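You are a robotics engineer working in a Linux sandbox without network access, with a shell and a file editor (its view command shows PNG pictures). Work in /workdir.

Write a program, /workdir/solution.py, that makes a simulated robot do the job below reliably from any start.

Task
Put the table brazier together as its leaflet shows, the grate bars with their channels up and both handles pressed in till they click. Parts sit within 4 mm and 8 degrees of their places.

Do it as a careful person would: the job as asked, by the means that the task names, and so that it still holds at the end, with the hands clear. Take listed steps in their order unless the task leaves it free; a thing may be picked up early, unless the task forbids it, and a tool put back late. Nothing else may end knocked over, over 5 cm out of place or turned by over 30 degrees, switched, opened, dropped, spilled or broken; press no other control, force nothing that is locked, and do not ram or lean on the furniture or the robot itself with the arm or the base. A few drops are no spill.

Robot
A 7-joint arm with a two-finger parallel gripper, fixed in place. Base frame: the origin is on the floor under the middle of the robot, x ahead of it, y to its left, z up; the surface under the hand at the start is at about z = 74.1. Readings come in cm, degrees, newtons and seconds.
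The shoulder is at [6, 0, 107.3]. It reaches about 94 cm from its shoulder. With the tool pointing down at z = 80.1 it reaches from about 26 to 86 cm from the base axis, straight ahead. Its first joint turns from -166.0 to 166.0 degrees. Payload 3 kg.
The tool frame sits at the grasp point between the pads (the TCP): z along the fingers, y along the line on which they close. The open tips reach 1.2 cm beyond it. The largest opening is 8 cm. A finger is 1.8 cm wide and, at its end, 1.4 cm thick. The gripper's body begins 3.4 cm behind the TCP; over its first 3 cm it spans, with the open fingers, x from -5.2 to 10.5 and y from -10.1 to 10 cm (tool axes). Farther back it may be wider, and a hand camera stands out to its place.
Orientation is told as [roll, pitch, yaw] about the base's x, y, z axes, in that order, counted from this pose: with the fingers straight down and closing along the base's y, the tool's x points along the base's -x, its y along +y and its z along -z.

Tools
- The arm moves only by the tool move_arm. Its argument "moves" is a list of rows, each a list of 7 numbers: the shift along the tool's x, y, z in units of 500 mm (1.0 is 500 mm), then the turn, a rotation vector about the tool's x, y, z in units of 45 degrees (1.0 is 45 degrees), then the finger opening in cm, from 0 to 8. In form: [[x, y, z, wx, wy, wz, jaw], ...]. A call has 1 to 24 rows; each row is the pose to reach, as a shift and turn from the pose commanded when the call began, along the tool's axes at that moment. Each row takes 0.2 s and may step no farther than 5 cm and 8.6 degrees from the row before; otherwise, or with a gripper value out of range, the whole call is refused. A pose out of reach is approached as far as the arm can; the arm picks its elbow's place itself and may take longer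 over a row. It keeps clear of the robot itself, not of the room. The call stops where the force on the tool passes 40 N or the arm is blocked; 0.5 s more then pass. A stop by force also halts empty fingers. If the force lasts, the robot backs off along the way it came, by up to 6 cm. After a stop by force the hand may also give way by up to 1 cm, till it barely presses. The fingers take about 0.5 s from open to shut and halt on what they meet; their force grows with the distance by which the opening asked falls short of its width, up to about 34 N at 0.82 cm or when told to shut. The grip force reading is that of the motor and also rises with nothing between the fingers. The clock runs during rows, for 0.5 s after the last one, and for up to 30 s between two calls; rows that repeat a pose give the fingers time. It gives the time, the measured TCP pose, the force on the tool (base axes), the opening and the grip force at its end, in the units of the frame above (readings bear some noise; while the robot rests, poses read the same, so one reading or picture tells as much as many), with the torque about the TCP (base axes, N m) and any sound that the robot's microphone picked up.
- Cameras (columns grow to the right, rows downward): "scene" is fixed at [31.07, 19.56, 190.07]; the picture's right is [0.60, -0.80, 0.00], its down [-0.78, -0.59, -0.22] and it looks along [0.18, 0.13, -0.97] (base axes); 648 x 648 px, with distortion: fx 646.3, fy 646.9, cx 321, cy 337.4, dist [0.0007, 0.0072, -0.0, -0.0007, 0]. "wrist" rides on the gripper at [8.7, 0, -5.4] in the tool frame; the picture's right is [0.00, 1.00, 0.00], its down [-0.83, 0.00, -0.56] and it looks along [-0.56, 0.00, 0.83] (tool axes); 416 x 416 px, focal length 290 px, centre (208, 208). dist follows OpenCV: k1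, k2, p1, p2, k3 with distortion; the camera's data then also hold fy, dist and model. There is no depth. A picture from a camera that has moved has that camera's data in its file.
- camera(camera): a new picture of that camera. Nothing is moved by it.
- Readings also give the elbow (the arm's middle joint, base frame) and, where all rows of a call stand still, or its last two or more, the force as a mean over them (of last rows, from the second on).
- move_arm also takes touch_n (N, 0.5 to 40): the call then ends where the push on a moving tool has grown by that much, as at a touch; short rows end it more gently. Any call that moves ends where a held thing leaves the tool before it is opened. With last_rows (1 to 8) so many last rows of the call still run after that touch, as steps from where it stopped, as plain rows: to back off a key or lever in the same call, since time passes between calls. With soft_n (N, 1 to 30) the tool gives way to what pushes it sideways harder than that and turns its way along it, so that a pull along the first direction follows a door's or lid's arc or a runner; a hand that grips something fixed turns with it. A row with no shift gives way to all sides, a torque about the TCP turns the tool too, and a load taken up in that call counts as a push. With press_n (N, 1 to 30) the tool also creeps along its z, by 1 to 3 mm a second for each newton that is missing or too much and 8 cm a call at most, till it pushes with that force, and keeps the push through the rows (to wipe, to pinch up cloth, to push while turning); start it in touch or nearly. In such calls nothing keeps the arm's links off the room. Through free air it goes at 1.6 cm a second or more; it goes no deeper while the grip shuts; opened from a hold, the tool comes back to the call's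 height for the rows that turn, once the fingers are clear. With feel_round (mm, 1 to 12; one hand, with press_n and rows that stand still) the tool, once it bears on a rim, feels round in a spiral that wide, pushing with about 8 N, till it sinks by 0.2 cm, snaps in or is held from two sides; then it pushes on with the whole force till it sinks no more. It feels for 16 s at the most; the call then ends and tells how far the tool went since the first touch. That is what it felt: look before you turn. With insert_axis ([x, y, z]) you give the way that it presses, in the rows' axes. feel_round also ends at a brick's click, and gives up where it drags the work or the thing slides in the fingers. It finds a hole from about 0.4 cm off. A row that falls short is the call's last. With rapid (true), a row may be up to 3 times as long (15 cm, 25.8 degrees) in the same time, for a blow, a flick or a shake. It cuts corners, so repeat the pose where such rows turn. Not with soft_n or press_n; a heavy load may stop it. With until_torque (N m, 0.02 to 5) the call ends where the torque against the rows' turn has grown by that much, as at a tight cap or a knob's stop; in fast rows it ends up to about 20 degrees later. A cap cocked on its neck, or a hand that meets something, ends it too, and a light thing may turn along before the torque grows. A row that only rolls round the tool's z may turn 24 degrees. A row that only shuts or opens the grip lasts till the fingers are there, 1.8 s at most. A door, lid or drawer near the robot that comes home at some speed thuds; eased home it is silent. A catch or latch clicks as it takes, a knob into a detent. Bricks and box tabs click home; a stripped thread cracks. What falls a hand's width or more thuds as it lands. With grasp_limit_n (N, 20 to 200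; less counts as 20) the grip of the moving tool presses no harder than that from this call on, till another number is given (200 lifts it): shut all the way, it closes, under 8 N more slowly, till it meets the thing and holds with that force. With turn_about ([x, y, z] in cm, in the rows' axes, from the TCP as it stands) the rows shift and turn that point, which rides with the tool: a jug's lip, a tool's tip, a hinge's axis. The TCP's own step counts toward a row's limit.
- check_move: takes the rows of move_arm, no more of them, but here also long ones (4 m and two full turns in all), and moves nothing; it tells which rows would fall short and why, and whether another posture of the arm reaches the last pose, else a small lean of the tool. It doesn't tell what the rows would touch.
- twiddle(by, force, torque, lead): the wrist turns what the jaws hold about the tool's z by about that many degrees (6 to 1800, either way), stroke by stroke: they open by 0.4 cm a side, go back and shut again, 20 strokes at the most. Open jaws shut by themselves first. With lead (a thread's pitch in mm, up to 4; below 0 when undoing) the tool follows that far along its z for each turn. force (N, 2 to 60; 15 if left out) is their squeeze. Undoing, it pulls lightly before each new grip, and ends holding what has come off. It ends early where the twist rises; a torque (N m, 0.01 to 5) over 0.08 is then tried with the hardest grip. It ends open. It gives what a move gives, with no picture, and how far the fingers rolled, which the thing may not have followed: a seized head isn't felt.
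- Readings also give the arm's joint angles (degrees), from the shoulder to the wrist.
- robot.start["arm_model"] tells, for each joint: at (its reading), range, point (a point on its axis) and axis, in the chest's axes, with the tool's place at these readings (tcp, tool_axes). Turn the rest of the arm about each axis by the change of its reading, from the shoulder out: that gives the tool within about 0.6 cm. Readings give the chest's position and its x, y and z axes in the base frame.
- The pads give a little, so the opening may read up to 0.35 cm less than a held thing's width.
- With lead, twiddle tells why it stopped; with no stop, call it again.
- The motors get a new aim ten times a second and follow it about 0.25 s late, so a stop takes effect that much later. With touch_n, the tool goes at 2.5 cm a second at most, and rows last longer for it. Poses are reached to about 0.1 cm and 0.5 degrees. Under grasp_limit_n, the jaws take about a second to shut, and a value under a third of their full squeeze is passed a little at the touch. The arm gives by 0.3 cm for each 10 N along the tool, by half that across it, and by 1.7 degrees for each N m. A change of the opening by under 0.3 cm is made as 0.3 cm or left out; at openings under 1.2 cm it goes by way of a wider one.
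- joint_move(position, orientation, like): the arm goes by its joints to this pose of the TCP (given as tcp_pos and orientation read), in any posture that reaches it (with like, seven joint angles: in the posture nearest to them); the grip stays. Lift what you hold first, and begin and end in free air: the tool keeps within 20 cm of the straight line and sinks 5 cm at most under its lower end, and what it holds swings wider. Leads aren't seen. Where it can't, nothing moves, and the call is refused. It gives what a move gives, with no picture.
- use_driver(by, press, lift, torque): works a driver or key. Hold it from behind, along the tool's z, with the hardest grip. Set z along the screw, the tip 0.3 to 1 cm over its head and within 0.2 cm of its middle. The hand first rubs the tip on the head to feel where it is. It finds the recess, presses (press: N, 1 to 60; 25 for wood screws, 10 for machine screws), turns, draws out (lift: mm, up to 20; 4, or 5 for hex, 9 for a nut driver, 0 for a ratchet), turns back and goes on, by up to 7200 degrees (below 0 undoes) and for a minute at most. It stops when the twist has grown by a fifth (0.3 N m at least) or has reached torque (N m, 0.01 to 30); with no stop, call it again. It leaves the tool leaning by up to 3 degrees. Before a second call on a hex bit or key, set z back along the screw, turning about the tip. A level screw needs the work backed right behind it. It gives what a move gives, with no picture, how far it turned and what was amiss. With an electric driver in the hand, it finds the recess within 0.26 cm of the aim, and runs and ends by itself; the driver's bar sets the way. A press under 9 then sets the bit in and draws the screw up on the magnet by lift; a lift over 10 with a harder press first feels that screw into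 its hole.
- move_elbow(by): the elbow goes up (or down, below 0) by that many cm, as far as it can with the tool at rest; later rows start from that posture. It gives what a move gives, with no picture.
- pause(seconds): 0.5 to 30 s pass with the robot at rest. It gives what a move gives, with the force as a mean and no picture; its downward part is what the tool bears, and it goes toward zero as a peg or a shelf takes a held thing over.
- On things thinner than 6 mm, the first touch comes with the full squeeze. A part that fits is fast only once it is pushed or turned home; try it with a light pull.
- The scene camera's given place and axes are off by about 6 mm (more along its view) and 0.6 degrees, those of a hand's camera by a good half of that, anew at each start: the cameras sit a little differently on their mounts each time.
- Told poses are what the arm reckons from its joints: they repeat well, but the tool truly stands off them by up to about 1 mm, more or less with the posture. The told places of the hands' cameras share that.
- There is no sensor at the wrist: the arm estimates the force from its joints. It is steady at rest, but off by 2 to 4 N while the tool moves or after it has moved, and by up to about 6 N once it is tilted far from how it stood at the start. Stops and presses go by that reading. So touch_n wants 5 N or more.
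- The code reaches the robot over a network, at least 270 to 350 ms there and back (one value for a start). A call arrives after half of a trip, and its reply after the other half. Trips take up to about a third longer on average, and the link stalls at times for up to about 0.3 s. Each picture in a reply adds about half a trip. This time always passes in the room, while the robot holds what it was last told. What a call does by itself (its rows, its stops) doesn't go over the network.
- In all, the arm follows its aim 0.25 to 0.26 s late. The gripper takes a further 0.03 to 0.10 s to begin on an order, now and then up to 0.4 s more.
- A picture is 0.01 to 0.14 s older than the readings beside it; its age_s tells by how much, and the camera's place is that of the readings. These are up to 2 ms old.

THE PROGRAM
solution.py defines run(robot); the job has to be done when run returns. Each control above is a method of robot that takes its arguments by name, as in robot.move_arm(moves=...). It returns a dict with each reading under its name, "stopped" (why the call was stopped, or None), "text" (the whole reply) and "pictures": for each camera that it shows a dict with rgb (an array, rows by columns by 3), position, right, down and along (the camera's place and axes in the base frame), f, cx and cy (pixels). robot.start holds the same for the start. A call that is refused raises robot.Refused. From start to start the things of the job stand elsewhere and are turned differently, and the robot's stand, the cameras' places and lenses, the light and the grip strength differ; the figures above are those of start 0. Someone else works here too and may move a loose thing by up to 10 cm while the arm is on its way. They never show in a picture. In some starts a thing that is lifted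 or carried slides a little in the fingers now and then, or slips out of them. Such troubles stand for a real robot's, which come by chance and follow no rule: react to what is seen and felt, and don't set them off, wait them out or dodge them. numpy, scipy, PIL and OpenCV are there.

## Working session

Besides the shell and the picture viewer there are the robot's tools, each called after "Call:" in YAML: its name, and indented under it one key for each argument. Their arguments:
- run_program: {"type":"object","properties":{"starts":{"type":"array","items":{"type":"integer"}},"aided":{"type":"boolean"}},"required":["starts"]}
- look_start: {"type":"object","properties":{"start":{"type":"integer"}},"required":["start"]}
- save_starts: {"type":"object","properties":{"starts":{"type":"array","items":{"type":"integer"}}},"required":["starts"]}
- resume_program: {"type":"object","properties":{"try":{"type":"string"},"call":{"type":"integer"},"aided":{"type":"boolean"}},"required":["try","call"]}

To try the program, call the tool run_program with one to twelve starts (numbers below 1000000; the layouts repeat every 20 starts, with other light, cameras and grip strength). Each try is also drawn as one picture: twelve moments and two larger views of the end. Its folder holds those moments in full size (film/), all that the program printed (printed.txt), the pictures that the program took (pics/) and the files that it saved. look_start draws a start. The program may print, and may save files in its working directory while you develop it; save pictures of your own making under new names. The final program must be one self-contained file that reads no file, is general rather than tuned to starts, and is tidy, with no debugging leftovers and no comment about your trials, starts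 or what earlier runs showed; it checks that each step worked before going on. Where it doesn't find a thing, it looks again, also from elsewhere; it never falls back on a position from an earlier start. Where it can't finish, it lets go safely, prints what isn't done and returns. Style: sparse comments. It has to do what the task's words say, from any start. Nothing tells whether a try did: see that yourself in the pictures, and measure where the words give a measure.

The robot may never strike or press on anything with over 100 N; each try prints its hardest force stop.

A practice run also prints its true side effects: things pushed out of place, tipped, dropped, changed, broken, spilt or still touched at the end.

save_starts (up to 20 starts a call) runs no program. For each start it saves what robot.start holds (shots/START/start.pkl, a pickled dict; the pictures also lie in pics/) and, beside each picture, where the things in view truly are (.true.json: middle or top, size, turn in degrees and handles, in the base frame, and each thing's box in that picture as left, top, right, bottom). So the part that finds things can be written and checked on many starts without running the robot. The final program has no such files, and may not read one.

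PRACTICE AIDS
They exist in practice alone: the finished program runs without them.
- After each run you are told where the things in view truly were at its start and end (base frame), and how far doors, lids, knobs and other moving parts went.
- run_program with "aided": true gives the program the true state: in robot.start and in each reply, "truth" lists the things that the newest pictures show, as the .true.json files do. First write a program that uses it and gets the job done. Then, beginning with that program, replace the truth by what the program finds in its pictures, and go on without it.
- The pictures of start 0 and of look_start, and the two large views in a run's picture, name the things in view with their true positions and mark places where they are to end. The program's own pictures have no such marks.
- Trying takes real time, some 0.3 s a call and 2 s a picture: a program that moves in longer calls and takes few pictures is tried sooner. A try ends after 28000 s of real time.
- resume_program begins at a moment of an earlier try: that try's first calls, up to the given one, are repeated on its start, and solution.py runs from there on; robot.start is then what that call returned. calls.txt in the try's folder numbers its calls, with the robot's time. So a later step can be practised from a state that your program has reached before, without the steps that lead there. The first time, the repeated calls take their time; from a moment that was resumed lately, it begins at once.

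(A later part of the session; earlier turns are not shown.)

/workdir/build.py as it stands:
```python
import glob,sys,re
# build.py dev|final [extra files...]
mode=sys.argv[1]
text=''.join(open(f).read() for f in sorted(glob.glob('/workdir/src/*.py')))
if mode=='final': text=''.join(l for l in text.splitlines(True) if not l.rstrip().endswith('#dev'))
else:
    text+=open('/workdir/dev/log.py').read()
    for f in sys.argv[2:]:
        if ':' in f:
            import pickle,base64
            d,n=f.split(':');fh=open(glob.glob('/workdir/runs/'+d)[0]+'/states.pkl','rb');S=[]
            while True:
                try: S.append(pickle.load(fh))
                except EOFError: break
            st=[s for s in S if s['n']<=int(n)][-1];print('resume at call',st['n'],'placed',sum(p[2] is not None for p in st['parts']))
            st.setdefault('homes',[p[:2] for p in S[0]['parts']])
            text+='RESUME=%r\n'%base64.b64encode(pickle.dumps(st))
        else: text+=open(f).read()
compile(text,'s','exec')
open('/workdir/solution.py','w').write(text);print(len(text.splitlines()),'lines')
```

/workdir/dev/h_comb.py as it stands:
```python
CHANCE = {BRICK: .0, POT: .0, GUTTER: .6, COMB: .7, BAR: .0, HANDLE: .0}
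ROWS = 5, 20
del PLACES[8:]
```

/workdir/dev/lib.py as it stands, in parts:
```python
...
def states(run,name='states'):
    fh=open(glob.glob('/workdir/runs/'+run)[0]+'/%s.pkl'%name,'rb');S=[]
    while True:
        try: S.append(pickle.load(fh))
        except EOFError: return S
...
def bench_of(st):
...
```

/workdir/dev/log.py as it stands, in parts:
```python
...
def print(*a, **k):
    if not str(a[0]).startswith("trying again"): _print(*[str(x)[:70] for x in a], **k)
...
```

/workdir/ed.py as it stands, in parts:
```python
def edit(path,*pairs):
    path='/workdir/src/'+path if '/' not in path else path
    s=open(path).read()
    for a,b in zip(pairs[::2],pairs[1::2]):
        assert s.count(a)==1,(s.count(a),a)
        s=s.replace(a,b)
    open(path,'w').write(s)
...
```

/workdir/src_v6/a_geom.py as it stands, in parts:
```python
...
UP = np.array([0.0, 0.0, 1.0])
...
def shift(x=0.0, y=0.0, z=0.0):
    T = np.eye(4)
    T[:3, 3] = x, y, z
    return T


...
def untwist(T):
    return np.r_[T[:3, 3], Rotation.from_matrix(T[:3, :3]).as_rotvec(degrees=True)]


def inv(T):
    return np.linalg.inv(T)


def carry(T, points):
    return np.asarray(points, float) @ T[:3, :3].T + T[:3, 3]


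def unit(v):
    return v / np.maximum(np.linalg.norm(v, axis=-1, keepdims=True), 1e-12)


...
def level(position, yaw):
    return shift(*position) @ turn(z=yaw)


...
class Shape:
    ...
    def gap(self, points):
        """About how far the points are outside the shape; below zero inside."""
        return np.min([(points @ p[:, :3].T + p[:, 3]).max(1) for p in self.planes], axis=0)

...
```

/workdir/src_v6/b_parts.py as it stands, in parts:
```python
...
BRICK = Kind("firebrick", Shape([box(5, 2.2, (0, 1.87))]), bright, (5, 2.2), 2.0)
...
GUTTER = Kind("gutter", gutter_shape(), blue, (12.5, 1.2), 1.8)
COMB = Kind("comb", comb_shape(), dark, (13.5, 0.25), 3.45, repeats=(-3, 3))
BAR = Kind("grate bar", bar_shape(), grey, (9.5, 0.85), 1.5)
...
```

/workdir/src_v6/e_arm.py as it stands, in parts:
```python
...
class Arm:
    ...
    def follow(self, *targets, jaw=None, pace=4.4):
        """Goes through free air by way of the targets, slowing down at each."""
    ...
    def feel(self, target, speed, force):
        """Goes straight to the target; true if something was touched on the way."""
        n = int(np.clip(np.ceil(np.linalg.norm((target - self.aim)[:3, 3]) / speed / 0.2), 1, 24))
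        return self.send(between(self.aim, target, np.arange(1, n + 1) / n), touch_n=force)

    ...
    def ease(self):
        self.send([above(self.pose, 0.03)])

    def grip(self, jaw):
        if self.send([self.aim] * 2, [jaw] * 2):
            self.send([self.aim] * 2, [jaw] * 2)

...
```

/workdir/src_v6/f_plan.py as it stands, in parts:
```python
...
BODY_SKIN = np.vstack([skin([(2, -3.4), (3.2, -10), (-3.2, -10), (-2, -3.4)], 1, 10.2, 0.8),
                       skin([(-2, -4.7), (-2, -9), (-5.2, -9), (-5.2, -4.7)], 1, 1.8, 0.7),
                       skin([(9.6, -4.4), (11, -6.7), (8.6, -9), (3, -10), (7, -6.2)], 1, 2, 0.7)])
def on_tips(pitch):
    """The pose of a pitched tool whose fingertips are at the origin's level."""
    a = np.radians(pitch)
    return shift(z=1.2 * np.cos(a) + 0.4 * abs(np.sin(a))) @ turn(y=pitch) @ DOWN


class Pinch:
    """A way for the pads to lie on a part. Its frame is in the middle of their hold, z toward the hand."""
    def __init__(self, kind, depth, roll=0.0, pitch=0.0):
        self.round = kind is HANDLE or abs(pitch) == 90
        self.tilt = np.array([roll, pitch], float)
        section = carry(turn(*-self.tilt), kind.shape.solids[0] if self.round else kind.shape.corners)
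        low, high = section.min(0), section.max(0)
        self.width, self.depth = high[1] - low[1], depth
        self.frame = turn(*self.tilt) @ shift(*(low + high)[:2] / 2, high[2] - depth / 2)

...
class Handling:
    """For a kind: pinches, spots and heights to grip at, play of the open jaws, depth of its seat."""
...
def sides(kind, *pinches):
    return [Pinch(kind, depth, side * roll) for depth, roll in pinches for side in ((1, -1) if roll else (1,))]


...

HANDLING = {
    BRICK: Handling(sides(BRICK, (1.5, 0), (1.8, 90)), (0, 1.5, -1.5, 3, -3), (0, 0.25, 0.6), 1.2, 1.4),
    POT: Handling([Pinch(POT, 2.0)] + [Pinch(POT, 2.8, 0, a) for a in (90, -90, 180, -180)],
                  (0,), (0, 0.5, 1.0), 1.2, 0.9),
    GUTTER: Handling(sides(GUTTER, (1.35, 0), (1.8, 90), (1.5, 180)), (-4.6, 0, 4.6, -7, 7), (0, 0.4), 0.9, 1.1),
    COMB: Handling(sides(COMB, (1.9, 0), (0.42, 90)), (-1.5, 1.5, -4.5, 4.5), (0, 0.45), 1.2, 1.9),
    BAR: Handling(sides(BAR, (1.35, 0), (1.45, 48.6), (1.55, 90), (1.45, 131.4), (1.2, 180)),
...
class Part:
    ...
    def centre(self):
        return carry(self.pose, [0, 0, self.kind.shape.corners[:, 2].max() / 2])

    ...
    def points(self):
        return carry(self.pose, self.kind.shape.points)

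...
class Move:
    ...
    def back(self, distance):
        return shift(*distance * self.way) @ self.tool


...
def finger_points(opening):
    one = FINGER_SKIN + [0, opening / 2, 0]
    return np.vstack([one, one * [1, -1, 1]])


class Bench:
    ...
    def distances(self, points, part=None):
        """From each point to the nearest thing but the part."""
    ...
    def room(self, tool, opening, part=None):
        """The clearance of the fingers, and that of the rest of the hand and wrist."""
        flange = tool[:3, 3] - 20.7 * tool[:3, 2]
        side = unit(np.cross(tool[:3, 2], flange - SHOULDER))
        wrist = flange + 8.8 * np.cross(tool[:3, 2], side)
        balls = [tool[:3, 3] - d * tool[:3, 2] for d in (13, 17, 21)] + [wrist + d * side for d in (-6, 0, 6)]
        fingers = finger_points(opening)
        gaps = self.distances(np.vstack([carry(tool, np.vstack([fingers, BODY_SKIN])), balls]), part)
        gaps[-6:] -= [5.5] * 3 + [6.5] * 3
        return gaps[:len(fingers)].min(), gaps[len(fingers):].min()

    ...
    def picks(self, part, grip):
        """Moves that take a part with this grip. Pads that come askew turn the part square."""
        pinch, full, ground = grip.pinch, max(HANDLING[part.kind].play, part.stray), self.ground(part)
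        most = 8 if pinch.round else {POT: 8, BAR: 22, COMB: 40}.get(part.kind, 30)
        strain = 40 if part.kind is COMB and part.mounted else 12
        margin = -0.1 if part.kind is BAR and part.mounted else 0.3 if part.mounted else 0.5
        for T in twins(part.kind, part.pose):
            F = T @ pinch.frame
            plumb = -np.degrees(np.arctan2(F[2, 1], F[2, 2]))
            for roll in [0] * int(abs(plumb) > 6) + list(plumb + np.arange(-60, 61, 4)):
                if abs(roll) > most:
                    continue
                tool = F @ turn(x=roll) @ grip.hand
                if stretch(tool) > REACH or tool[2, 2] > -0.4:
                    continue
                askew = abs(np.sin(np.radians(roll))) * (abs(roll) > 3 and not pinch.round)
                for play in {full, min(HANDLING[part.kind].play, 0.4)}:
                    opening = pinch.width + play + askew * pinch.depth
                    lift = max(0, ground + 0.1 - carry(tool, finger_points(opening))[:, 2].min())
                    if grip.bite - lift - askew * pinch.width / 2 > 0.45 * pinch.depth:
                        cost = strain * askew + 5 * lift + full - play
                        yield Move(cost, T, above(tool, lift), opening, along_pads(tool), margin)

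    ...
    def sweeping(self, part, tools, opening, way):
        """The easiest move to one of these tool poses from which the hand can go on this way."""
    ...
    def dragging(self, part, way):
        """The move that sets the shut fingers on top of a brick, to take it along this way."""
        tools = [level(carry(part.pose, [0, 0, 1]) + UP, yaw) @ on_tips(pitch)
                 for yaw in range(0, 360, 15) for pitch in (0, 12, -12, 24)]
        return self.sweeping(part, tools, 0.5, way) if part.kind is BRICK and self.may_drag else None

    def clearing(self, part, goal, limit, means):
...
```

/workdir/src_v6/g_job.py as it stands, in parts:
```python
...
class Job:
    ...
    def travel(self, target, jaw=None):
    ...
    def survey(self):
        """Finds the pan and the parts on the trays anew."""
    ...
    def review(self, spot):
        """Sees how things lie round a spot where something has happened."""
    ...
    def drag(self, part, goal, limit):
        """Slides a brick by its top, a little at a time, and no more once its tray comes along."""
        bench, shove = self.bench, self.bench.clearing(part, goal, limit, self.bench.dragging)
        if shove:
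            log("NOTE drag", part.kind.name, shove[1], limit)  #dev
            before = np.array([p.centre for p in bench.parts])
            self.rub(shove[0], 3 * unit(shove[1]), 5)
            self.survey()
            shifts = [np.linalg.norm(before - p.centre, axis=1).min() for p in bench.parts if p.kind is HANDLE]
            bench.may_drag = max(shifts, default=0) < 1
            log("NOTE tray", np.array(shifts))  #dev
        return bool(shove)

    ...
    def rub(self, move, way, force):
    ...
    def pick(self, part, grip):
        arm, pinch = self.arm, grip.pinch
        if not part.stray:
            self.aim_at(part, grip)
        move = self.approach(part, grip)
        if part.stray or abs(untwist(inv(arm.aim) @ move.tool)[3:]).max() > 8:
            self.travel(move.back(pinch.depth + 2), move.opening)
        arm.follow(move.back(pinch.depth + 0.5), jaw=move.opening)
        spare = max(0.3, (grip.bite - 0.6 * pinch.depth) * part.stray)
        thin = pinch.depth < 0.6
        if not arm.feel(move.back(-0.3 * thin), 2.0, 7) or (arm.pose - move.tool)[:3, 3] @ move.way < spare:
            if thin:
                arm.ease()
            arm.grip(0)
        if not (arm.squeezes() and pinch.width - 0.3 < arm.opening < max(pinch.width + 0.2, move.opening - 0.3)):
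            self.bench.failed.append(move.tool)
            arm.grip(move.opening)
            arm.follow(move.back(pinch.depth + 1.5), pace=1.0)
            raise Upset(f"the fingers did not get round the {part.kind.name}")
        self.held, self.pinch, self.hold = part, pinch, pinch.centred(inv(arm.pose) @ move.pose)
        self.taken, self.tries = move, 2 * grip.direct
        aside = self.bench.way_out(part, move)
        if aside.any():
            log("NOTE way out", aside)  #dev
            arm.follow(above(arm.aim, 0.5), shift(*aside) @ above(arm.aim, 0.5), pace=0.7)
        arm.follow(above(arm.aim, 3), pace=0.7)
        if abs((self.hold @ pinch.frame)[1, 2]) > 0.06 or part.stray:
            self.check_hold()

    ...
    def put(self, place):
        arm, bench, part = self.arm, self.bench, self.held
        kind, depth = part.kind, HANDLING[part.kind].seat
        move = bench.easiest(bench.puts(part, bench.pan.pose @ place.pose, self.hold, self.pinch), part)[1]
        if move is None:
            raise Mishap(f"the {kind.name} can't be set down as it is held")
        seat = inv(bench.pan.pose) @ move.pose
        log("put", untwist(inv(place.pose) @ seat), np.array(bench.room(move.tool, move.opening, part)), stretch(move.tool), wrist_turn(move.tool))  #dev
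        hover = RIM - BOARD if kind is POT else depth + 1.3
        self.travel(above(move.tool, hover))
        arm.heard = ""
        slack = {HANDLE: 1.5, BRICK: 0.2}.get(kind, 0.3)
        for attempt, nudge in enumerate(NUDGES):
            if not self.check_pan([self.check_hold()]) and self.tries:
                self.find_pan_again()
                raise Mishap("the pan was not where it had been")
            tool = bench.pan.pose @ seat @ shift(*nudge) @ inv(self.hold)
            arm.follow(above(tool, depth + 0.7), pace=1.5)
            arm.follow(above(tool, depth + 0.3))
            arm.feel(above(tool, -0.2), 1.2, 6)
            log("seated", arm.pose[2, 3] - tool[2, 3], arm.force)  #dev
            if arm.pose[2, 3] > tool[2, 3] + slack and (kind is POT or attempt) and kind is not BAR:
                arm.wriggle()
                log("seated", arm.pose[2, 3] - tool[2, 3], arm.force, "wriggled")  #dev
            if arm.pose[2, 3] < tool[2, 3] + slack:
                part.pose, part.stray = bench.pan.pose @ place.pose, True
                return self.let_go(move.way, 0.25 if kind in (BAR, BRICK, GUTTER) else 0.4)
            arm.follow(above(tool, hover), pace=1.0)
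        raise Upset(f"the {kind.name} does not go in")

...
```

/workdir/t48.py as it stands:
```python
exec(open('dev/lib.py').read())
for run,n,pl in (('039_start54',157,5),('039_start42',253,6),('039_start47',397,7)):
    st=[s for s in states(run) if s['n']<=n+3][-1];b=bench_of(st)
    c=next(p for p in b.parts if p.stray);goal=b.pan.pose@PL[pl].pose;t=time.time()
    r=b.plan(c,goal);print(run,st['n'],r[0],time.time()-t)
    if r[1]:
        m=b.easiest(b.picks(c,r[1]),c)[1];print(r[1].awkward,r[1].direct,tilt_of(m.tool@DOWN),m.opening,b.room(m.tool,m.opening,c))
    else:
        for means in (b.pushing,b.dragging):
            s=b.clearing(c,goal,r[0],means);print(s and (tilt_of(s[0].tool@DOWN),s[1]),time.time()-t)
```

```bash
cd /workdir && export OMP_NUM_THREADS=1 && cat > e1.py <<'E'
from ed import *
edit('f_plan.py',
'''        fingers = finger_points(opening)
        gaps = self.distances(np.vstack([carry(tool, np.vstack([fingers, BODY_SKIN])), balls]), part)
        gaps[-6:] -= [5.5] * 3 + [6.5] * 3
''','''        cores = list(itertools.product((-0.2, 0.2), (-opening / 2 - 0.72, opening / 2 + 0.72), (0, 0.5)))
        fingers = np.vstack([cores, finger_points(opening)])
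        gaps = self.distances(np.vstack([carry(tool, np.vstack([fingers, BODY_SKIN])), balls]), part)
        gaps[:len(cores)] -= 0.7
        gaps[-6:] -= [5.5] * 3 + [6.5] * 3
''',
'''opening = pinch.width + play + askew * pinch.depth''','''opening = pinch.width * np.sqrt(1 - askew ** 2) + askew * pinch.depth + play''',
'''        """The move that sets the shut fingers on top of a brick, to take it along this way."""
        tools = [level(carry(part.pose, [0, 0, 1]) + UP, yaw) @ on_tips(pitch)
                 for yaw in range(0, 360, 15) for pitch in (0, 12, -12, 24)]
        return self.sweeping(part, tools, 0.5, way) if part.kind is BRICK and self.may_drag else None
''','''        """The move that sets the shut fingers on top of a flat part, to take it along this way."""
        heights = part.points[:, 2]
        if not self.may_drag or np.ptp(heights) > {BRICK: 2.6, COMB: 1.5}.get(part.kind, 0):
            return None
        tools = [level([*part.centre[:2], heights.max() + 0.1], yaw) @ on_tips(pitch)
                 for yaw in range(0, 360, 15) for pitch in (0, 12, -12, 24, -24, 36)]
        return self.sweeping(part, tools, 0.5, way)
''')
edit('g_job.py',
'''        """Slides a brick by its top, a little at a time, and no more once its tray comes along."""''',
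'''        """Slides a part by its top, a little at a time, and no more once its tray comes along."""''',
'''            self.rub(shove[0], 3 * unit(shove[1]), 5)
            self.survey()
''','''            part.pose = shift(*self.rub(shove[0], 3 * unit(shove[1]), 5)) @ part.pose
            if part.stray:
                self.review(part.centre)
            self.survey()
''',
'''            self.travel(move.back(pinch.depth + 2), move.opening)
        arm.follow(move.back(pinch.depth + 0.5), jaw=move.opening)
        spare = max(0.3, (grip.bite - 0.6 * pinch.depth) * part.stray)
        thin = pinch.depth < 0.6
        if not arm.feel(move.back(-0.3 * thin), 2.0, 7) or (arm.pose - move.tool)[:3, 3] @ move.way < spare:
            if thin:
                arm.ease()
            arm.grip(0)
''','''            self.travel(move.back(pinch.depth + 2 + part.stray), move.opening)
        if not part.stray:
            arm.follow(move.back(pinch.depth + 0.5), jaw=move.opening)
        spare = max(0.3, (grip.bite - 0.6 * pinch.depth) * part.stray)
        thin = pinch.depth < 0.6
        for wider in (0, 0.5) if part.stray else (0,):
            if wider:
                arm.follow(shift(*0.6 * move.way) @ arm.aim, pace=1.0)
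                arm.grip(move.opening + wider)
            if not arm.feel(move.back(-0.3 * thin), 2.0, 7) or (arm.pose - move.tool)[:3, 3] @ move.way < spare:
                if thin:
                    arm.ease()
                arm.grip(0)
                break
''',
'''            arm.grip(move.opening)
            arm.follow(move.back(pinch.depth + 1.5), pace=1.0)
''','''            arm.grip(max(arm.jaw, move.opening))
            arm.follow(move.back(pinch.depth + 3), pace=1.0)
''')
E
python3 e1.py && python3 t48.py
```

```text
039_start54 157 21.074036681092245 36.874558448791504
False True 4.000156078237368 3.1487344362528242 (np.float64(-0.14459684113711901), np.float64(3.1665065401686454))
039_start42 253 32.79356950150143 45.19557499885559
True True 20.85430935199465 1.514804946497431 (np.float64(-0.2458590601539612), np.float64(0.5381385365290673))
039_start47 397 inf 1.9822287559509277
None 8.420353889465332
(np.float64(12.000000000000018), array([-2.58,  1.54,  0.  ])) 69.75546002388
```

```bash
cd /workdir && export OMP_NUM_THREADS=1 && cat > t49.py <<'E'
exec(open('dev/lib.py').read())
st=[s for s in states('039_start54') if s['n']<=160][-1];b=bench_of(st)
c=next(p for p in b.parts if p.stray);P=inv(b.pan.pose)
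print(untwist(P@c.pose));print(carry(P@c.pose,np.array([[0,y,z] for y in(-1.2,1.2) for z in(0,1.77)])))
E
python3 t49.py
```

```text
[  -0.01   -8.47    8.42   -0.04  -46.48 -173.86]
[[-0.01 -7.43  7.82]
 [-0.01 -6.55  9.35]
 [-0.01 -9.51  9.02]
 [-0.01 -8.63 10.55]]
```

```bash
cd /workdir && export OMP_NUM_THREADS=1 && grep -n "def gap" -A8 src/a_geom.py && cat > e2.py <<'E'
from ed import *
edit('f_plan.py',
'''        self.tilt = np.array([roll, pitch], float)
''','''        self.tilt, self.inside = np.array([roll, pitch], float), False
''',
'''HANDLING = {
''','''def wall_pinches():
    for side in (1, -1):
        pinch = Pinch(GUTTER, 0.9)
        pinch.width, pinch.frame, pinch.inside = 0.29, pinch.frame @ shift(y=1.055 * side), True
        yield pinch


HANDLING = {
''',
'''    GUTTER: Handling(sides(GUTTER, (1.35, 0), (1.8, 90), (1.5, 180)), (-4.6, 0, 4.6, -7, 7), (0, 0.4), 0.9, 1.1),
''','''    GUTTER: Handling(sides(GUTTER, (1.35, 0), (1.8, 90), (1.5, 180)) + list(wall_pinches()),
                     (-4.6, 0, 4.6, -7, 7), (0, 0.4), 0.9, 1.1),
''',
'''                    lift = max(0, ground + 0.1 - carry(tool, finger_points(opening))[:, 2].min())
''','''                    fingers = carry(tool, finger_points(opening))
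                    lift = max(0, ground + 0.1 - fingers[:, 2].min())
                    if pinch.inside and not (part.stray and part.kind.shape.gap(carry(inv(T), fingers)).min() > 0.1):
                        continue
''')
edit('g_job.py','''0.25 if kind in (BAR, BRICK, GUTTER) else 0.4''','''{BAR: 0.25, BRICK: 0.25, GUTTER: 0.32}.get(kind, 0.4)''')
E
python3 e2.py && sed -i "s/,('039_start42',253,6),('039_start47',397,7))/,)/" t48.py && python3 t48.py
```

```text
159:    def gap(self, points):
160-        """About how far the points are outside the shape; below zero inside."""
161-        return np.min([(points @ p[:, :3].T + p[:, 3]).max(1) for p in self.planes], axis=0)
162-
163-    def hides(self, points, eye, grown=-0.01):
164-        hidden = np.zeros(len(points), bool)
165-        rays = eye - points
166-        rays[abs(rays) < 1e-9] = 1e-9
167-        for planes, (low, high) in zip(self.planes, self.bounds):
039_start54 157 3.4003625512439792 2.0659830570220947
False True 28.000020526742258 0.69 (np.float64(1.0963858613716067), np.float64(1.062005362371977))
```

```bash
cd /workdir && python3 build.py dev 039_start54:160 dev/h_comb.py && echo "del PLACES[6:]" >> solution.py
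```

```text
resume at call 157 placed 5
2242 lines
```

Call:
resume_program:
  try: "039_start54"
  call: 157
  aided: true

```text
start 54: the program ran to its end; ended at 380 s after 29 calls; force stops 0; side effects: none; picture: runs/040_start54/film.png
truly, at the start (base frame, cm): brazier pan middle [72.3, 25.8, 79.8], turned -86.0 degrees; grate bar middle [46.2, 58.2, 77.7], turned -2.0 degrees; grate bar middle [49.6, 58.2, 77.7], turned -2.0 degrees; grate bar middle [53.0, 58.1, 77.7], turned -2.0 degrees; grate bar middle [56.4, 58.0, 77.7], turned -2.0 degrees; grate bar middle [59.8, 57.9, 77.7], turned -2.0 degrees; grate bar middle [63.2, 57.8, 77.7], turned -2.0 degrees; grate bar middle [66.6, 57.7, 77.7], turned -2.0 degrees; grate bar middle [70.0, 57.6, 77.7], turned -2.0 degrees; grate bar middle [73.4, 57.5, 77.7], turned -2.0 degrees; grate comb middle [52.1, 25.1, 77.5], turned -88.0 degrees; grate comb middle [55.9, 25.3, 77.5], turned -88.0 degrees; grease gutter middle [47.7, 25.0, 76.6], turned -88.0 degrees; small firebrick middle [52.9, -13.6, 76.7], turned 143.0 degrees; small firebrick middle [61.6, -6.8, 76.7], turned 4.0 degrees; small firebrick middle [69.2, -6.2, 76.7], turned 4.0 degrees
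truly, at the end (base frame, cm): brazier pan middle [72.3, 25.8, 79.8], turned -86.0 degrees; grate bar middle [46.2, 58.2, 77.7], turned -2.0 degrees; grate bar middle [49.6, 58.2, 77.7], turned -2.0 degrees; grate bar middle [53.0, 58.1, 77.7], turned -2.0 degrees; grate bar middle [56.4, 58.0, 77.7], turned -2.0 degrees; grate bar middle [59.8, 57.9, 77.7], turned -2.0 degrees; grate bar middle [63.2, 57.8, 77.7], turned -2.0 degrees; grate bar middle [66.6, 57.7, 77.7], turned -2.0 degrees; grate bar middle [70.0, 57.6, 77.7], turned -2.0 degrees; grate bar middle [73.4, 57.5, 77.7], turned -2.0 degrees; grate comb middle [52.1, 25.1, 77.5], turned -88.0 degrees; grate comb middle [55.9, 25.3, 77.5], turned -88.0 degrees; grease gutter middle [64.5, 25.3, 83.5], turned -86.0 degrees; small firebrick middle [73.9, 35.3, 81.7], turned 94.0 degrees; small firebrick middle [75.2, 16.6, 81.7], turned -86.0 degrees; small firebrick middle [74.3, 29.1, 81.7], turned -86.0 degrees
the brazier is assembled
```

```bash
cd /workdir && python3 build.py dev 039_start47:400 dev/h_comb.py
```

```text
resume at call 397 placed 7
2242 lines
```

Call:
resume_program:
  try: "039_start47"
  call: 397
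  aided: true

```text
start 47: the program ran to its end; ended at 1463 s after 189 calls; force stops 1, the hardest at 40 N; side effects: none; picture: runs/041_start47/film.png
truly, at the start (base frame, cm): brazier pan middle [58.5, 14.6, 79.4], turned -84.0 degrees; grate bar middle [39.9, 47.5, 77.3], turned 6.0 degrees; grate bar middle [43.2, 47.9, 77.3], turned 6.0 degrees; grate bar middle [46.6, 48.2, 77.3], turned 6.0 degrees; grate bar middle [50.0, 48.6, 77.3], turned 6.0 degrees; grate bar middle [53.4, 49.0, 77.3], turned 6.0 degrees; grate bar middle [56.8, 49.3, 77.3], turned 6.0 degrees; grate bar middle [60.1, 49.7, 77.3], turned 6.0 degrees; grate bar middle [63.5, 50.1, 77.3], turned 6.0 degrees; grate bar middle [66.9, 50.4, 77.3], turned 6.0 degrees; grate comb middle [40.6, 14.1, 77.0], turned -84.0 degrees; grate comb middle [44.4, 14.5, 77.0], turned -84.0 degrees; grease gutter middle [36.2, 13.7, 76.2], turned -84.0 degrees; small firebrick middle [41.1, -23.2, 76.3], turned 144.0 degrees; small firebrick middle [50.7, -18.0, 76.3], turned -176.0 degrees; small firebrick middle [58.2, -24.5, 76.3], turned 6.0 degrees
truly, at the end (base frame, cm): brazier pan middle [58.9, 14.6, 79.4], turned -84.0 degrees; grate bar middle [39.8, 47.5, 77.3], turned 6.0 degrees; grate bar middle [43.2, 48.1, 77.3], turned 6.0 degrees; grate bar middle [46.6, 48.2, 77.3], turned 6.0 degrees; grate bar middle [50.0, 48.6, 77.3], turned 6.0 degrees; grate bar middle [53.4, 49.0, 77.3], turned 6.0 degrees; grate bar middle [56.8, 49.3, 77.3], turned 6.0 degrees; grate bar middle [60.1, 49.7, 77.3], turned 6.0 degrees; grate bar middle [63.5, 50.1, 77.3], turned 6.0 degrees; grate bar middle [66.9, 50.4, 77.3], turned 6.0 degrees; grate comb middle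 [55.3, 14.3, 84.2], turned 96.0 degrees; grate comb middle [67.1, 15.4, 84.2], turned 96.0 degrees; grease gutter middle [51.1, 13.8, 83.1], turned -84.0 degrees; small firebrick middle [60.2, 24.1, 81.3], turned 96.0 degrees; small firebrick middle [62.2, 5.6, 81.3], turned 96.0 degrees; small firebrick middle [60.9, 18.0, 81.3], turned -84.0 degrees
the brazier is assembled
```

```bash
cd /workdir && python3 build.py final && grep -n "log(\|log_\|Spy\|save_state\|restore" solution.py; awk 'length>120' solution.py; python3 -m pyflakes solution.py 2>&1 | head
```

```text
2128 lines
249:    return np.log(r + g + 40) / 0.25
253:    return -np.log(2 * r + g + 40) / 0.5
718:    found = [cv2.createLineSegmentDetector().detect(np.uint8(127 * np.log(view.rgb[..., c] / 40 + 1)))[0]
        fresh = [p for p in loose if sum(np.linalg.norm(T[:3, 3] - p.points, axis=1).min() < 2 for T in bench.failed) < 2]
python3.13: No module named pyflakes
```

Call:
run_program:
  starts: [100,101,102,103,104,105,106,107]

```text
start 100: the program ran to its end; ended at 972 s after 485 calls; force stops 0; side effects: none; picture: runs/042_start100/film.png
truly, at the start (base frame, cm): brazier pan middle [55.5, 39.6, 79.2], turned -48.0 degrees; grate bar middle [20.6, 48.5, 77.1], turned 54.0 degrees; grate bar middle [22.6, 51.2, 77.1], turned 54.0 degrees; grate bar middle [24.6, 54.0, 77.1], turned 54.0 degrees; grate bar middle [26.6, 56.7, 77.1], turned 54.0 degrees; grate bar middle [28.6, 59.5, 77.1], turned 54.0 degrees; grate bar middle [30.6, 62.3, 77.1], turned 54.0 degrees; grate bar middle [32.6, 65.0, 77.1], turned 54.0 degrees; grate bar middle [34.6, 67.8, 77.1], turned 54.0 degrees; grate bar middle [36.6, 70.5, 77.1], turned 54.0 degrees; grate comb middle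 [41.5, 27.0, 76.9], turned -51.0 degrees; grate comb middle [44.4, 29.4, 76.9], turned -51.0 degrees; grease gutter middle [38.1, 24.2, 76.1], turned -51.0 degrees; small firebrick middle [66.3, -3.3, 76.1], turned -121.0 degrees; small firebrick middle [68.7, 8.0, 76.2], turned 42.0 degrees; small firebrick middle [74.3, 13.1, 76.2], turned 42.0 degrees
truly, at the end (base frame, cm): brazier pan middle [55.5, 39.6, 79.2], turned -48.0 degrees; grate bar middle [64.5, 31.6, 85.5], turned -48.0 degrees; grate bar middle [62.5, 33.8, 85.5], turned -48.0 degrees; grate bar middle [60.4, 36.1, 85.5], turned -48.0 degrees; grate bar middle [58.4, 38.3, 85.5], turned -48.0 degrees; grate bar middle [56.4, 40.5, 85.5], turned -48.0 degrees; grate bar middle [54.4, 42.7, 85.5], turned -48.0 degrees; grate bar middle [52.3, 44.9, 85.5], turned -48.0 degrees; grate bar middle [50.4, 47.2, 85.5], turned -48.0 degrees; grate bar middle [48.3, 49.4, 85.5], turned -48.0 degrees; grate comb middle [61.5, 45.2, 84.1], turned -48.0 degrees; grate comb middle [52.7, 37.2, 84.1], turned -48.0 degrees; grease gutter middle [49.6, 34.2, 83.0], turned -48.0 degrees; small firebrick middle [50.9, 48.1, 81.2], turned -48.0 degrees; small firebrick middle [63.4, 34.1, 81.2], turned -48.0 degrees; small firebrick middle [55.1, 43.5, 81.2], turned -48.0 degrees
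trying again: the fingers did not get round the firebrick
the brazier is assembled

start 101: the program ran to its end; ended at 2040 s after 797 calls; force stops 3, the hardest at 40 N; side effects: none; picture: runs/042_start101/film.png
truly, at the start (base frame, cm): brazier pan middle [73.6, 15.1, 78.7], turned -94.0 degrees; grate bar middle [55.8, 51.7, 76.6], turned -14.0 degrees; grate bar middle [59.1, 50.9, 76.6], turned -14.0 degrees; grate bar middle [62.4, 50.0, 76.6], turned -14.0 degrees; grate bar middle [65.7, 49.2, 76.6], turned -14.0 degrees; grate bar middle [69.0, 48.4, 76.6], turned -14.0 degrees; grate bar middle [72.3, 47.5, 76.6], turned -14.0 degrees; grate bar middle [75.6, 46.7, 76.6], turned -14.0 degrees; grate bar middle [78.9, 45.9, 76.6], turned -14.0 degrees; grate bar middle [82.2, 45.0, 76.6], turned -14.0 degrees; grate comb middle [55.6, 17.4, 76.3], turned -93.0 degrees; grate comb middle [59.4, 17.2, 76.3], turned -93.0 degrees; grease gutter middle [51.2, 17.7, 75.5], turned -93.0 degrees; small firebrick middle [52.1, -15.3, 75.6], turned -104.0 degrees; small firebrick middle [60.5, -21.6, 75.6], turned -7.0 degrees; small firebrick middle [68.0, -22.5, 75.6], turned -7.0 degrees
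truly, at the end (base frame, cm): brazier pan middle [73.8, 15.5, 78.7], turned -94.0 degrees; grate bar middle [74.2, 3.6, 85.0], turned -94.0 degrees; grate bar middle [74.5, 6.5, 85.0], turned -94.0 degrees; grate bar middle [74.5, 9.5, 85.0], turned -94.0 degrees; grate bar middle [74.8, 12.5, 85.0], turned -94.0 degrees; grate bar middle [75.0, 15.5, 85.0], turned -94.0 degrees; grate bar middle [75.2, 18.5, 85.0], turned -94.0 degrees; grate bar middle [75.4, 21.5, 85.0], turned -94.0 degrees; grate bar middle [75.6, 24.5, 85.0], turned -94.0 degrees; grate bar middle [75.7, 27.5, 85.0], turned -94.0 degrees; grate comb middle [81.9, 15.1, 83.5], turned -94.0 degrees; grate comb middle [70.1, 15.9, 83.5], turned -94.0 degrees; grease gutter middle [65.8, 16.0, 82.4], turned -94.0 degrees; small firebrick middle [76.2, 18.5, 80.6], turned -94.0 degrees; small firebrick middle [76.7, 24.7, 80.6], turned -94.0 degrees; small firebrick middle [75.4, 6.0, 80.6], turned -94.0 degrees
trying again: a firebrick does not sit right
trying again: the fingers did not get round the firebrick
trying again: the fingers did not get round the firebrick
trying again: the fingers did not get round the firebrick
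trying again: the fingers did not get round the firebrick
trying again: the fingers did not get round the firebrick
trying again: the fingers did not get round the firebrick
trying again: the firebrick does not go in
trying again: the firebrick does not go in
the brazier is assembled

start 102: the program ran to its end; ended at 1123 s after 547 calls; force stops 0; side effects: none; picture: runs/042_start102/film.png
truly, at the start (base frame, cm): brazier pan middle [66.3, 18.7, 78.5], turned -83.0 degrees; grate bar middle [40.8, 49.0, 76.4], turned 1.0 degrees; grate bar middle [44.2, 49.1, 76.4], turned 1.0 degrees; grate bar middle [47.6, 49.1, 76.4], turned 1.0 degrees; grate bar middle [51.0, 49.2, 76.4], turned 1.0 degrees; grate bar middle [54.4, 49.3, 76.4], turned 1.0 degrees; grate bar middle [57.8, 49.4, 76.4], turned 1.0 degrees; grate bar middle [61.2, 49.4, 76.4], turned 1.0 degrees; grate bar middle [64.6, 49.5, 76.4], turned 1.0 degrees; grate bar middle [68.0, 49.6, 76.4], turned 1.0 degrees; grate comb middle [46.9, 15.9, 76.1], turned -86.0 degrees; grate comb middle [50.6, 16.2, 76.1], turned -86.0 degrees; grease gutter middle [42.5, 15.6, 75.3], turned -86.0 degrees; small firebrick middle [51.0, -15.4, 75.4], turned 6.0 degrees; small firebrick middle [58.5, -14.6, 75.4], turned 6.0 degrees; small firebrick middle [66.1, -13.9, 75.4], turned 6.0 degrees
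truly, at the end (base frame, cm): brazier pan middle [66.4, 18.7, 78.5], turned -83.0 degrees; grate bar middle [69.2, 7.0, 84.8], turned -83.0 degrees; grate bar middle [68.7, 10.0, 84.8], turned -83.0 degrees; grate bar middle [68.4, 13.0, 84.8], turned -83.0 degrees; grate bar middle [68.0, 16.0, 84.8], turned -83.0 degrees; grate bar middle [67.7, 18.9, 84.8], turned -83.0 degrees; grate bar middle [67.2, 21.9, 84.8], turned -83.0 degrees; grate bar middle [66.9, 24.9, 84.8], turned -83.0 degrees; grate bar middle [66.5, 27.9, 84.8], turned -83.0 degrees; grate bar middle [66.1, 30.9, 84.8], turned -83.0 degrees; grate comb middle [74.5, 19.8, 83.3], turned -83.0 degrees; grate comb middle [62.8, 18.3, 83.3], turned -83.0 degrees; grease gutter middle [58.6, 17.7, 82.2], turned -83.0 degrees; small firebrick middle [67.5, 28.3, 80.4], turned 97.0 degrees; small firebrick middle [69.8, 9.7, 80.4], turned -83.0 degrees; small firebrick middle [68.3, 22.1, 80.4], turned -82.0 degrees
trying again: the part slipped out of the fingers
trying again: the pan was not where it had been
the brazier is assembled

start 103: the program ran to its end; ended at 1182 s after 535 calls; force stops 0; side effects: none; picture: runs/042_start103/film.png
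truly, at the start (base frame, cm): brazier pan middle [71.9, 10.4, 78.7], turned -85.0 degrees; grate bar middle [49.8, 39.0, 76.6], turned 8.0 degrees; grate bar middle [53.2, 39.4, 76.6], turned 8.0 degrees; grate bar middle [56.5, 39.9, 76.6], turned 8.0 degrees; grate bar middle [59.9, 40.4, 76.6], turned 8.0 degrees; grate bar middle [63.3, 40.8, 76.6], turned 8.0 degrees; grate bar middle [66.6, 41.3, 76.6], turned 8.0 degrees; grate bar middle [70.0, 41.8, 76.6], turned 8.0 degrees; grate bar middle [73.4, 42.2, 76.6], turned 8.0 degrees; grate bar middle [76.7, 42.7, 76.6], turned 8.0 degrees; grate comb middle [52.1, 8.7, 76.4], turned -86.0 degrees; grate comb middle [55.9, 8.9, 76.4], turned -86.0 degrees; grease gutter middle [47.7, 8.4, 75.6], turned -86.0 degrees; small firebrick middle [56.9, -30.6, 75.7], turned -166.0 degrees; small firebrick middle [63.9, -23.9, 75.7], turned 4.0 degrees; small firebrick middle [77.2, -29.0, 75.7], turned -161.0 degrees
truly, at the end (base frame, cm): brazier pan middle [72.0, 10.4, 78.7], turned -85.0 degrees; grate bar middle [74.3, -1.4, 85.0], turned -85.0 degrees; grate bar middle [73.9, 1.6, 85.0], turned -85.0 degrees; grate bar middle [73.7, 4.6, 85.0], turned -85.0 degrees; grate bar middle [73.4, 7.6, 85.0], turned -85.0 degrees; grate bar middle [73.2, 10.6, 85.0], turned -85.0 degrees; grate bar middle [73.0, 13.6, 85.0], turned -85.0 degrees; grate bar middle [72.7, 16.5, 85.0], turned -85.0 degrees; grate bar middle [72.4, 19.6, 85.0], turned -85.0 degrees; grate bar middle [72.1, 22.6, 85.0], turned -85.0 degrees; grate comb middle [80.1, 11.2, 83.6], turned -85.0 degrees; grate comb middle [68.4, 10.2, 83.6], turned -85.0 degrees; grease gutter middle [64.1, 9.7, 82.5], turned -85.0 degrees; small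 firebrick middle [73.4, 19.8, 80.7], turned 95.0 degrees; small firebrick middle [75.0, 1.3, 80.7], turned -85.0 degrees; small firebrick middle [74.0, 13.7, 80.7], turned 95.0 degrees
the brazier is assembled

start 104: the program ran to its end; ended at 1000 s after 480 calls; force stops 0; side effects: none; picture: runs/042_start104/film.png
truly, at the start (base frame, cm): brazier pan middle [64.4, 16.3, 78.1], turned -82.0 degrees; grate bar middle [42.1, 49.7, 76.0], turned 3.0 degrees; grate bar middle [45.5, 49.9, 76.0], turned 3.0 degrees; grate bar middle [48.9, 50.1, 76.0], turned 3.0 degrees; grate bar middle [52.3, 50.2, 76.0], turned 3.0 degrees; grate bar middle [55.7, 50.4, 76.0], turned 3.0 degrees; grate bar middle [59.1, 50.6, 76.0], turned 3.0 degrees; grate bar middle [62.5, 50.8, 76.0], turned 3.0 degrees; grate bar middle [65.9, 51.0, 76.0], turned 3.0 degrees; grate bar middle [69.3, 51.2, 76.0], turned 3.0 degrees; grate comb middle [41.9, 18.7, 75.8], turned -80.0 degrees; grate comb middle [45.6, 19.4, 75.8], turned -80.0 degrees; grease gutter middle [37.6, 18.0, 75.0], turned -80.0 degrees; small firebrick middle [45.2, -20.6, 75.1], turned 9.0 degrees; small firebrick middle [52.8, -23.5, 75.1], turned 26.0 degrees; small firebrick middle [60.2, -18.2, 75.1], turned 9.0 degrees
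truly, at the end (base frame, cm): brazier pan middle [64.5, 16.3, 78.1], turned -82.0 degrees; grate bar middle [67.3, 4.7, 84.4], turned -82.0 degrees; grate bar middle [66.9, 7.7, 84.4], turned -82.0 degrees; grate bar middle [66.5, 10.6, 84.4], turned -82.0 degrees; grate bar middle [66.2, 13.6, 84.4], turned -82.0 degrees; grate bar middle [65.7, 16.6, 84.4], turned -82.0 degrees; grate bar middle [65.3, 19.5, 84.4], turned -82.0 degrees; grate bar middle [64.8, 22.5, 84.4], turned -82.0 degrees; grate bar middle [64.5, 25.5, 84.4], turned -82.0 degrees; grate bar middle [64.0, 28.5, 84.4], turned -82.0 degrees; grate comb middle [72.6, 17.5, 83.0], turned -82.0 degrees; grate comb middle [60.8, 15.9, 83.0], turned -82.0 degrees; grease gutter middle [56.6, 15.3, 81.9], turned -82.0 degrees; small firebrick middle [68.0, 7.4, 80.1], turned -82.0 degrees; small firebrick middle [65.4, 25.9, 80.1], turned 98.0 degrees; small firebrick middle [66.2, 19.7, 80.1], turned -83.0 degrees
trying again: the pan was not where it had been
trying again: the pan was not where it had been
the brazier is assembled

start 105: the program ran to its end; ended at 1011 s after 491 calls; force stops 2, the hardest at 40 N; side effects: none; picture: runs/042_start105/film.png
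truly, at the start (base frame, cm): brazier pan middle [66.2, 4.1, 78.0], turned -90.0 degrees; grate bar middle [50.8, 34.7, 75.9], turned 12.0 degrees; grate bar middle [54.1, 35.4, 75.9], turned 12.0 degrees; grate bar middle [57.5, 36.1, 75.9], turned 12.0 degrees; grate bar middle [60.8, 36.8, 75.9], turned 12.0 degrees; grate bar middle [64.1, 37.5, 75.9], turned 12.0 degrees; grate bar middle [67.4, 38.2, 75.9], turned 12.0 degrees; grate bar middle [70.8, 38.9, 75.9], turned 12.0 degrees; grate bar middle [74.1, 39.6, 75.9], turned 12.0 degrees; grate bar middle [77.4, 40.3, 75.9], turned 12.0 degrees; grate comb middle [47.0, 4.3, 75.7], turned -88.0 degrees; grate comb middle [50.8, 4.4, 75.7], turned -88.0 degrees; grease gutter middle [42.6, 4.2, 74.9], turned -88.0 degrees; small firebrick middle [48.7, -30.3, 75.0], turned 2.0 degrees; small firebrick middle [56.3, -30.0, 75.0], turned 2.0 degrees; small firebrick middle [63.9, -29.7, 75.0], turned 2.0 degrees
truly, at the end (base frame, cm): brazier pan middle [66.3, 4.2, 78.0], turned -90.0 degrees; grate bar middle [67.7, -7.7, 84.3], turned -90.0 degrees; grate bar middle [67.6, -4.7, 84.3], turned -90.0 degrees; grate bar middle [67.6, -1.7, 84.3], turned -90.0 degrees; grate bar middle [67.6, 1.3, 84.3], turned -90.0 degrees; grate bar middle [67.6, 4.3, 84.3], turned -90.0 degrees; grate bar middle [67.6, 7.3, 84.3], turned -90.0 degrees; grate bar middle [67.5, 10.3, 84.3], turned -90.0 degrees; grate bar middle [67.5, 13.3, 84.3], turned -90.0 degrees; grate bar middle [67.5, 16.3, 84.3], turned -90.0 degrees; grate comb middle [74.5, 4.3, 82.9], turned -90.0 degrees; grate comb middle [62.6, 4.3, 82.9], turned -90.0 degrees; grease gutter middle [58.4, 4.2, 81.8], turned -90.0 degrees; small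 firebrick middle [68.6, 13.6, 80.0], turned -90.0 degrees; small firebrick middle [68.5, -5.1, 80.0], turned -90.0 degrees; small firebrick middle [68.6, 7.4, 80.0], turned -90.0 degrees
trying again: the hand met something on its way
trying again: the fingers are empty
the brazier is assembled

start 106: the program ran to its end; ended at 1079 s after 527 calls; force stops 0; side effects: none; picture: runs/042_start106/film.png
truly, at the start (base frame, cm): brazier pan middle [72.0, 19.0, 79.0], turned -94.0 degrees; grate bar middle [53.2, 48.8, 76.9], turned 2.0 degrees; grate bar middle [56.6, 48.9, 76.9], turned 2.0 degrees; grate bar middle [60.0, 49.0, 76.9], turned 2.0 degrees; grate bar middle [63.4, 49.1, 76.9], turned 2.0 degrees; grate bar middle [66.8, 49.2, 76.9], turned 2.0 degrees; grate bar middle [70.2, 49.3, 76.9], turned 2.0 degrees; grate bar middle [73.6, 49.4, 76.9], turned 2.0 degrees; grate bar middle [77.0, 49.5, 76.9], turned 2.0 degrees; grate bar middle [80.4, 49.6, 76.9], turned 2.0 degrees; grate comb middle [52.1, 19.8, 76.7], turned -93.0 degrees; grate comb middle [55.9, 19.6, 76.7], turned -93.0 degrees; grease gutter middle [47.7, 20.1, 75.9], turned -93.0 degrees; small firebrick middle [56.4, -18.7, 76.0], turned -170.0 degrees; small firebrick middle [64.9, -15.4, 76.0], turned -1.0 degrees; small firebrick middle [72.5, -15.6, 76.0], turned -1.0 degrees
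truly, at the end (base frame, cm): brazier pan middle [72.1, 19.1, 79.0], turned -94.0 degrees; grate bar middle [72.5, 7.1, 85.3], turned -94.0 degrees; grate bar middle [72.8, 10.1, 85.3], turned -94.0 degrees; grate bar middle [73.0, 13.1, 85.3], turned -94.0 degrees; grate bar middle [73.1, 16.1, 85.3], turned -94.0 degrees; grate bar middle [73.3, 19.1, 85.3], turned -94.0 degrees; grate bar middle [73.6, 22.0, 85.3], turned -94.0 degrees; grate bar middle [73.9, 25.0, 85.3], turned -94.0 degrees; grate bar middle [73.9, 28.0, 85.3], turned -94.0 degrees; grate bar middle [74.2, 31.0, 85.3], turned -94.0 degrees; grate comb middle [80.2, 18.6, 83.9], turned -94.0 degrees; grate comb middle [68.5, 19.4, 83.9], turned -94.0 degrees; grease gutter middle [64.2, 19.6, 82.8], turned -94.0 degrees; small firebrick middle [75.0, 28.3, 81.0], turned 86.0 degrees; small firebrick middle [73.7, 9.6, 81.0], turned -94.0 degrees; small firebrick middle [74.2, 15.8, 81.0], turned -94.0 degrees
the brazier is assembled

start 107: the program ran to its end; ended at 1020 s after 498 calls; force stops 0; side effects: none; picture: runs/042_start107/film.png
truly, at the start (base frame, cm): brazier pan middle [58.5, 14.6, 78.1], turned -84.0 degrees; grate bar middle [39.9, 47.5, 76.0], turned 6.0 degrees; grate bar middle [43.2, 47.9, 76.0], turned 6.0 degrees; grate bar middle [46.6, 48.2, 76.0], turned 6.0 degrees; grate bar middle [50.0, 48.6, 76.0], turned 6.0 degrees; grate bar middle [53.4, 49.0, 76.0], turned 6.0 degrees; grate bar middle [56.8, 49.3, 76.0], turned 6.0 degrees; grate bar middle [60.1, 49.7, 76.0], turned 6.0 degrees; grate bar middle [63.5, 50.1, 76.0], turned 6.0 degrees; grate bar middle [66.9, 50.4, 76.0], turned 6.0 degrees; grate comb middle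 [40.6, 14.1, 75.8], turned -84.0 degrees; grate comb middle [44.4, 14.5, 75.8], turned -84.0 degrees; grease gutter middle [36.2, 13.7, 75.0], turned -84.0 degrees; small firebrick middle [41.1, -23.2, 75.0], turned 144.0 degrees; small firebrick middle [50.7, -18.0, 75.1], turned -176.0 degrees; small firebrick middle [58.2, -24.5, 75.1], turned 6.0 degrees
truly, at the end (base frame, cm): brazier pan middle [58.5, 14.7, 78.1], turned -83.0 degrees; grate bar middle [61.1, 2.9, 84.4], turned -83.0 degrees; grate bar middle [60.7, 5.9, 84.4], turned -83.0 degrees; grate bar middle [60.4, 8.9, 84.4], turned -83.0 degrees; grate bar middle [60.0, 11.9, 84.4], turned -84.0 degrees; grate bar middle [59.7, 14.8, 84.4], turned -84.0 degrees; grate bar middle [59.4, 17.8, 84.4], turned -84.0 degrees; grate bar middle [59.0, 20.8, 84.4], turned -83.0 degrees; grate bar middle [58.7, 23.8, 84.4], turned -83.0 degrees; grate bar middle [58.2, 26.8, 84.4], turned -83.0 degrees; grate comb middle [66.6, 15.7, 83.0], turned -83.0 degrees; grate comb middle [54.9, 14.3, 83.0], turned -83.0 degrees; grease gutter middle [50.6, 13.8, 81.9], turned -83.0 degrees; small firebrick middle [59.6, 24.1, 80.1], turned 97.0 degrees; small firebrick middle [61.8, 5.6, 80.1], turned 96.0 degrees; small firebrick middle [60.3, 18.1, 80.1], turned -83.0 degrees
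trying again: the part slipped out of the fingers
the brazier is assembled
```

```bash
cd /workdir && ls runs/042_start100 runs/042_start100/film; python3 -c "
from PIL import Image
import glob
print(Image.open('runs/042_start100/film.png').size,[Image.open(f).size for f in sorted(glob.glob('runs/042_start100/film/*.png'))][-3:])"; head -5 runs/042_start100/calls.txt; cat mont.py
```

```text
runs/042_start100:
calls.txt
film
film.png
pics
printed.txt
solution.py

runs/042_start100/film:
00_0s.png
01_27s.png
02_91s.png
03_115s.png
04_153s.png
05_231s.png
06_293s.png
07_418s.png
08_525s.png
09_647s.png
10_887s.png
11_972s.png
(1280, 1000) [(640, 400), (640, 400), (640, 400)]
1 2.9 s move_arm
2 3.2 s camera
3 5.5 s move_arm
4 5.8 s camera
5 8.1 s move_arm
import sys,glob
from PIL import Image,ImageDraw
def mont(files,out,cols=3,size=624):
    rows=(len(files)+cols-1)//cols
    W=Image.new('RGB',(size*cols,size*rows))
    for i,f in enumerate(files):
        im=Image.open(f).convert('RGB').resize((size,size),Image.LANCZOS)
        ImageDraw.Draw(im).text((4,4),'/'.join(f.split('/')[-3::2]),fill=(255,255,0))
        W.paste(im,(size*(i%cols),size*(i//cols)))
    W.save(out)
if __name__=='__main__':
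    mont(sys.argv[4:],sys.argv[1],int(sys.argv[2]),int(sys.argv[3]))
```

View /workdir/runs/042_start101/film.png

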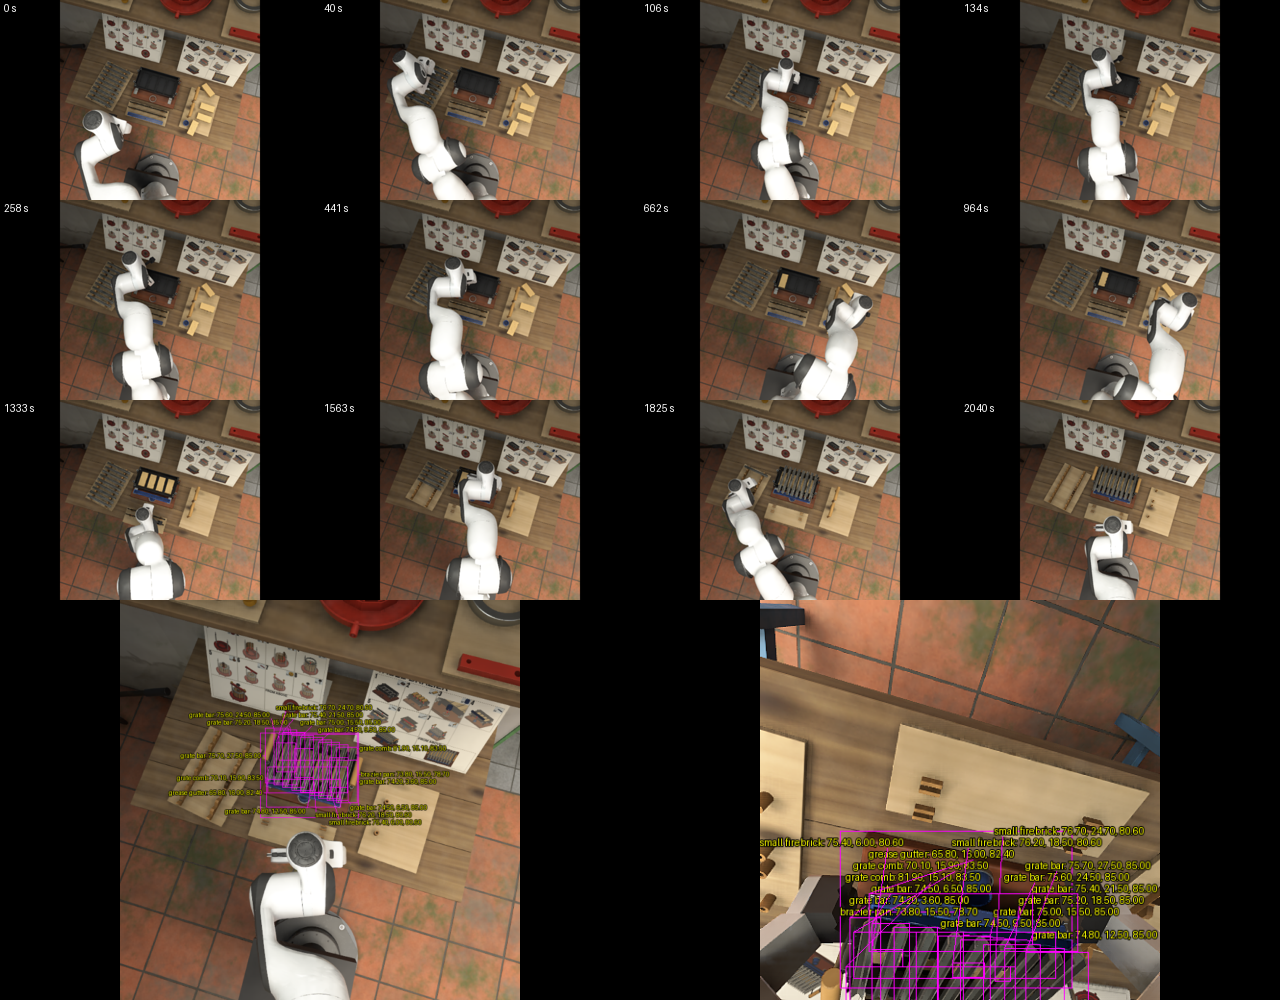

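```bash
cd /workdir && python3 build.py dev
```

```text
2238 lines
```

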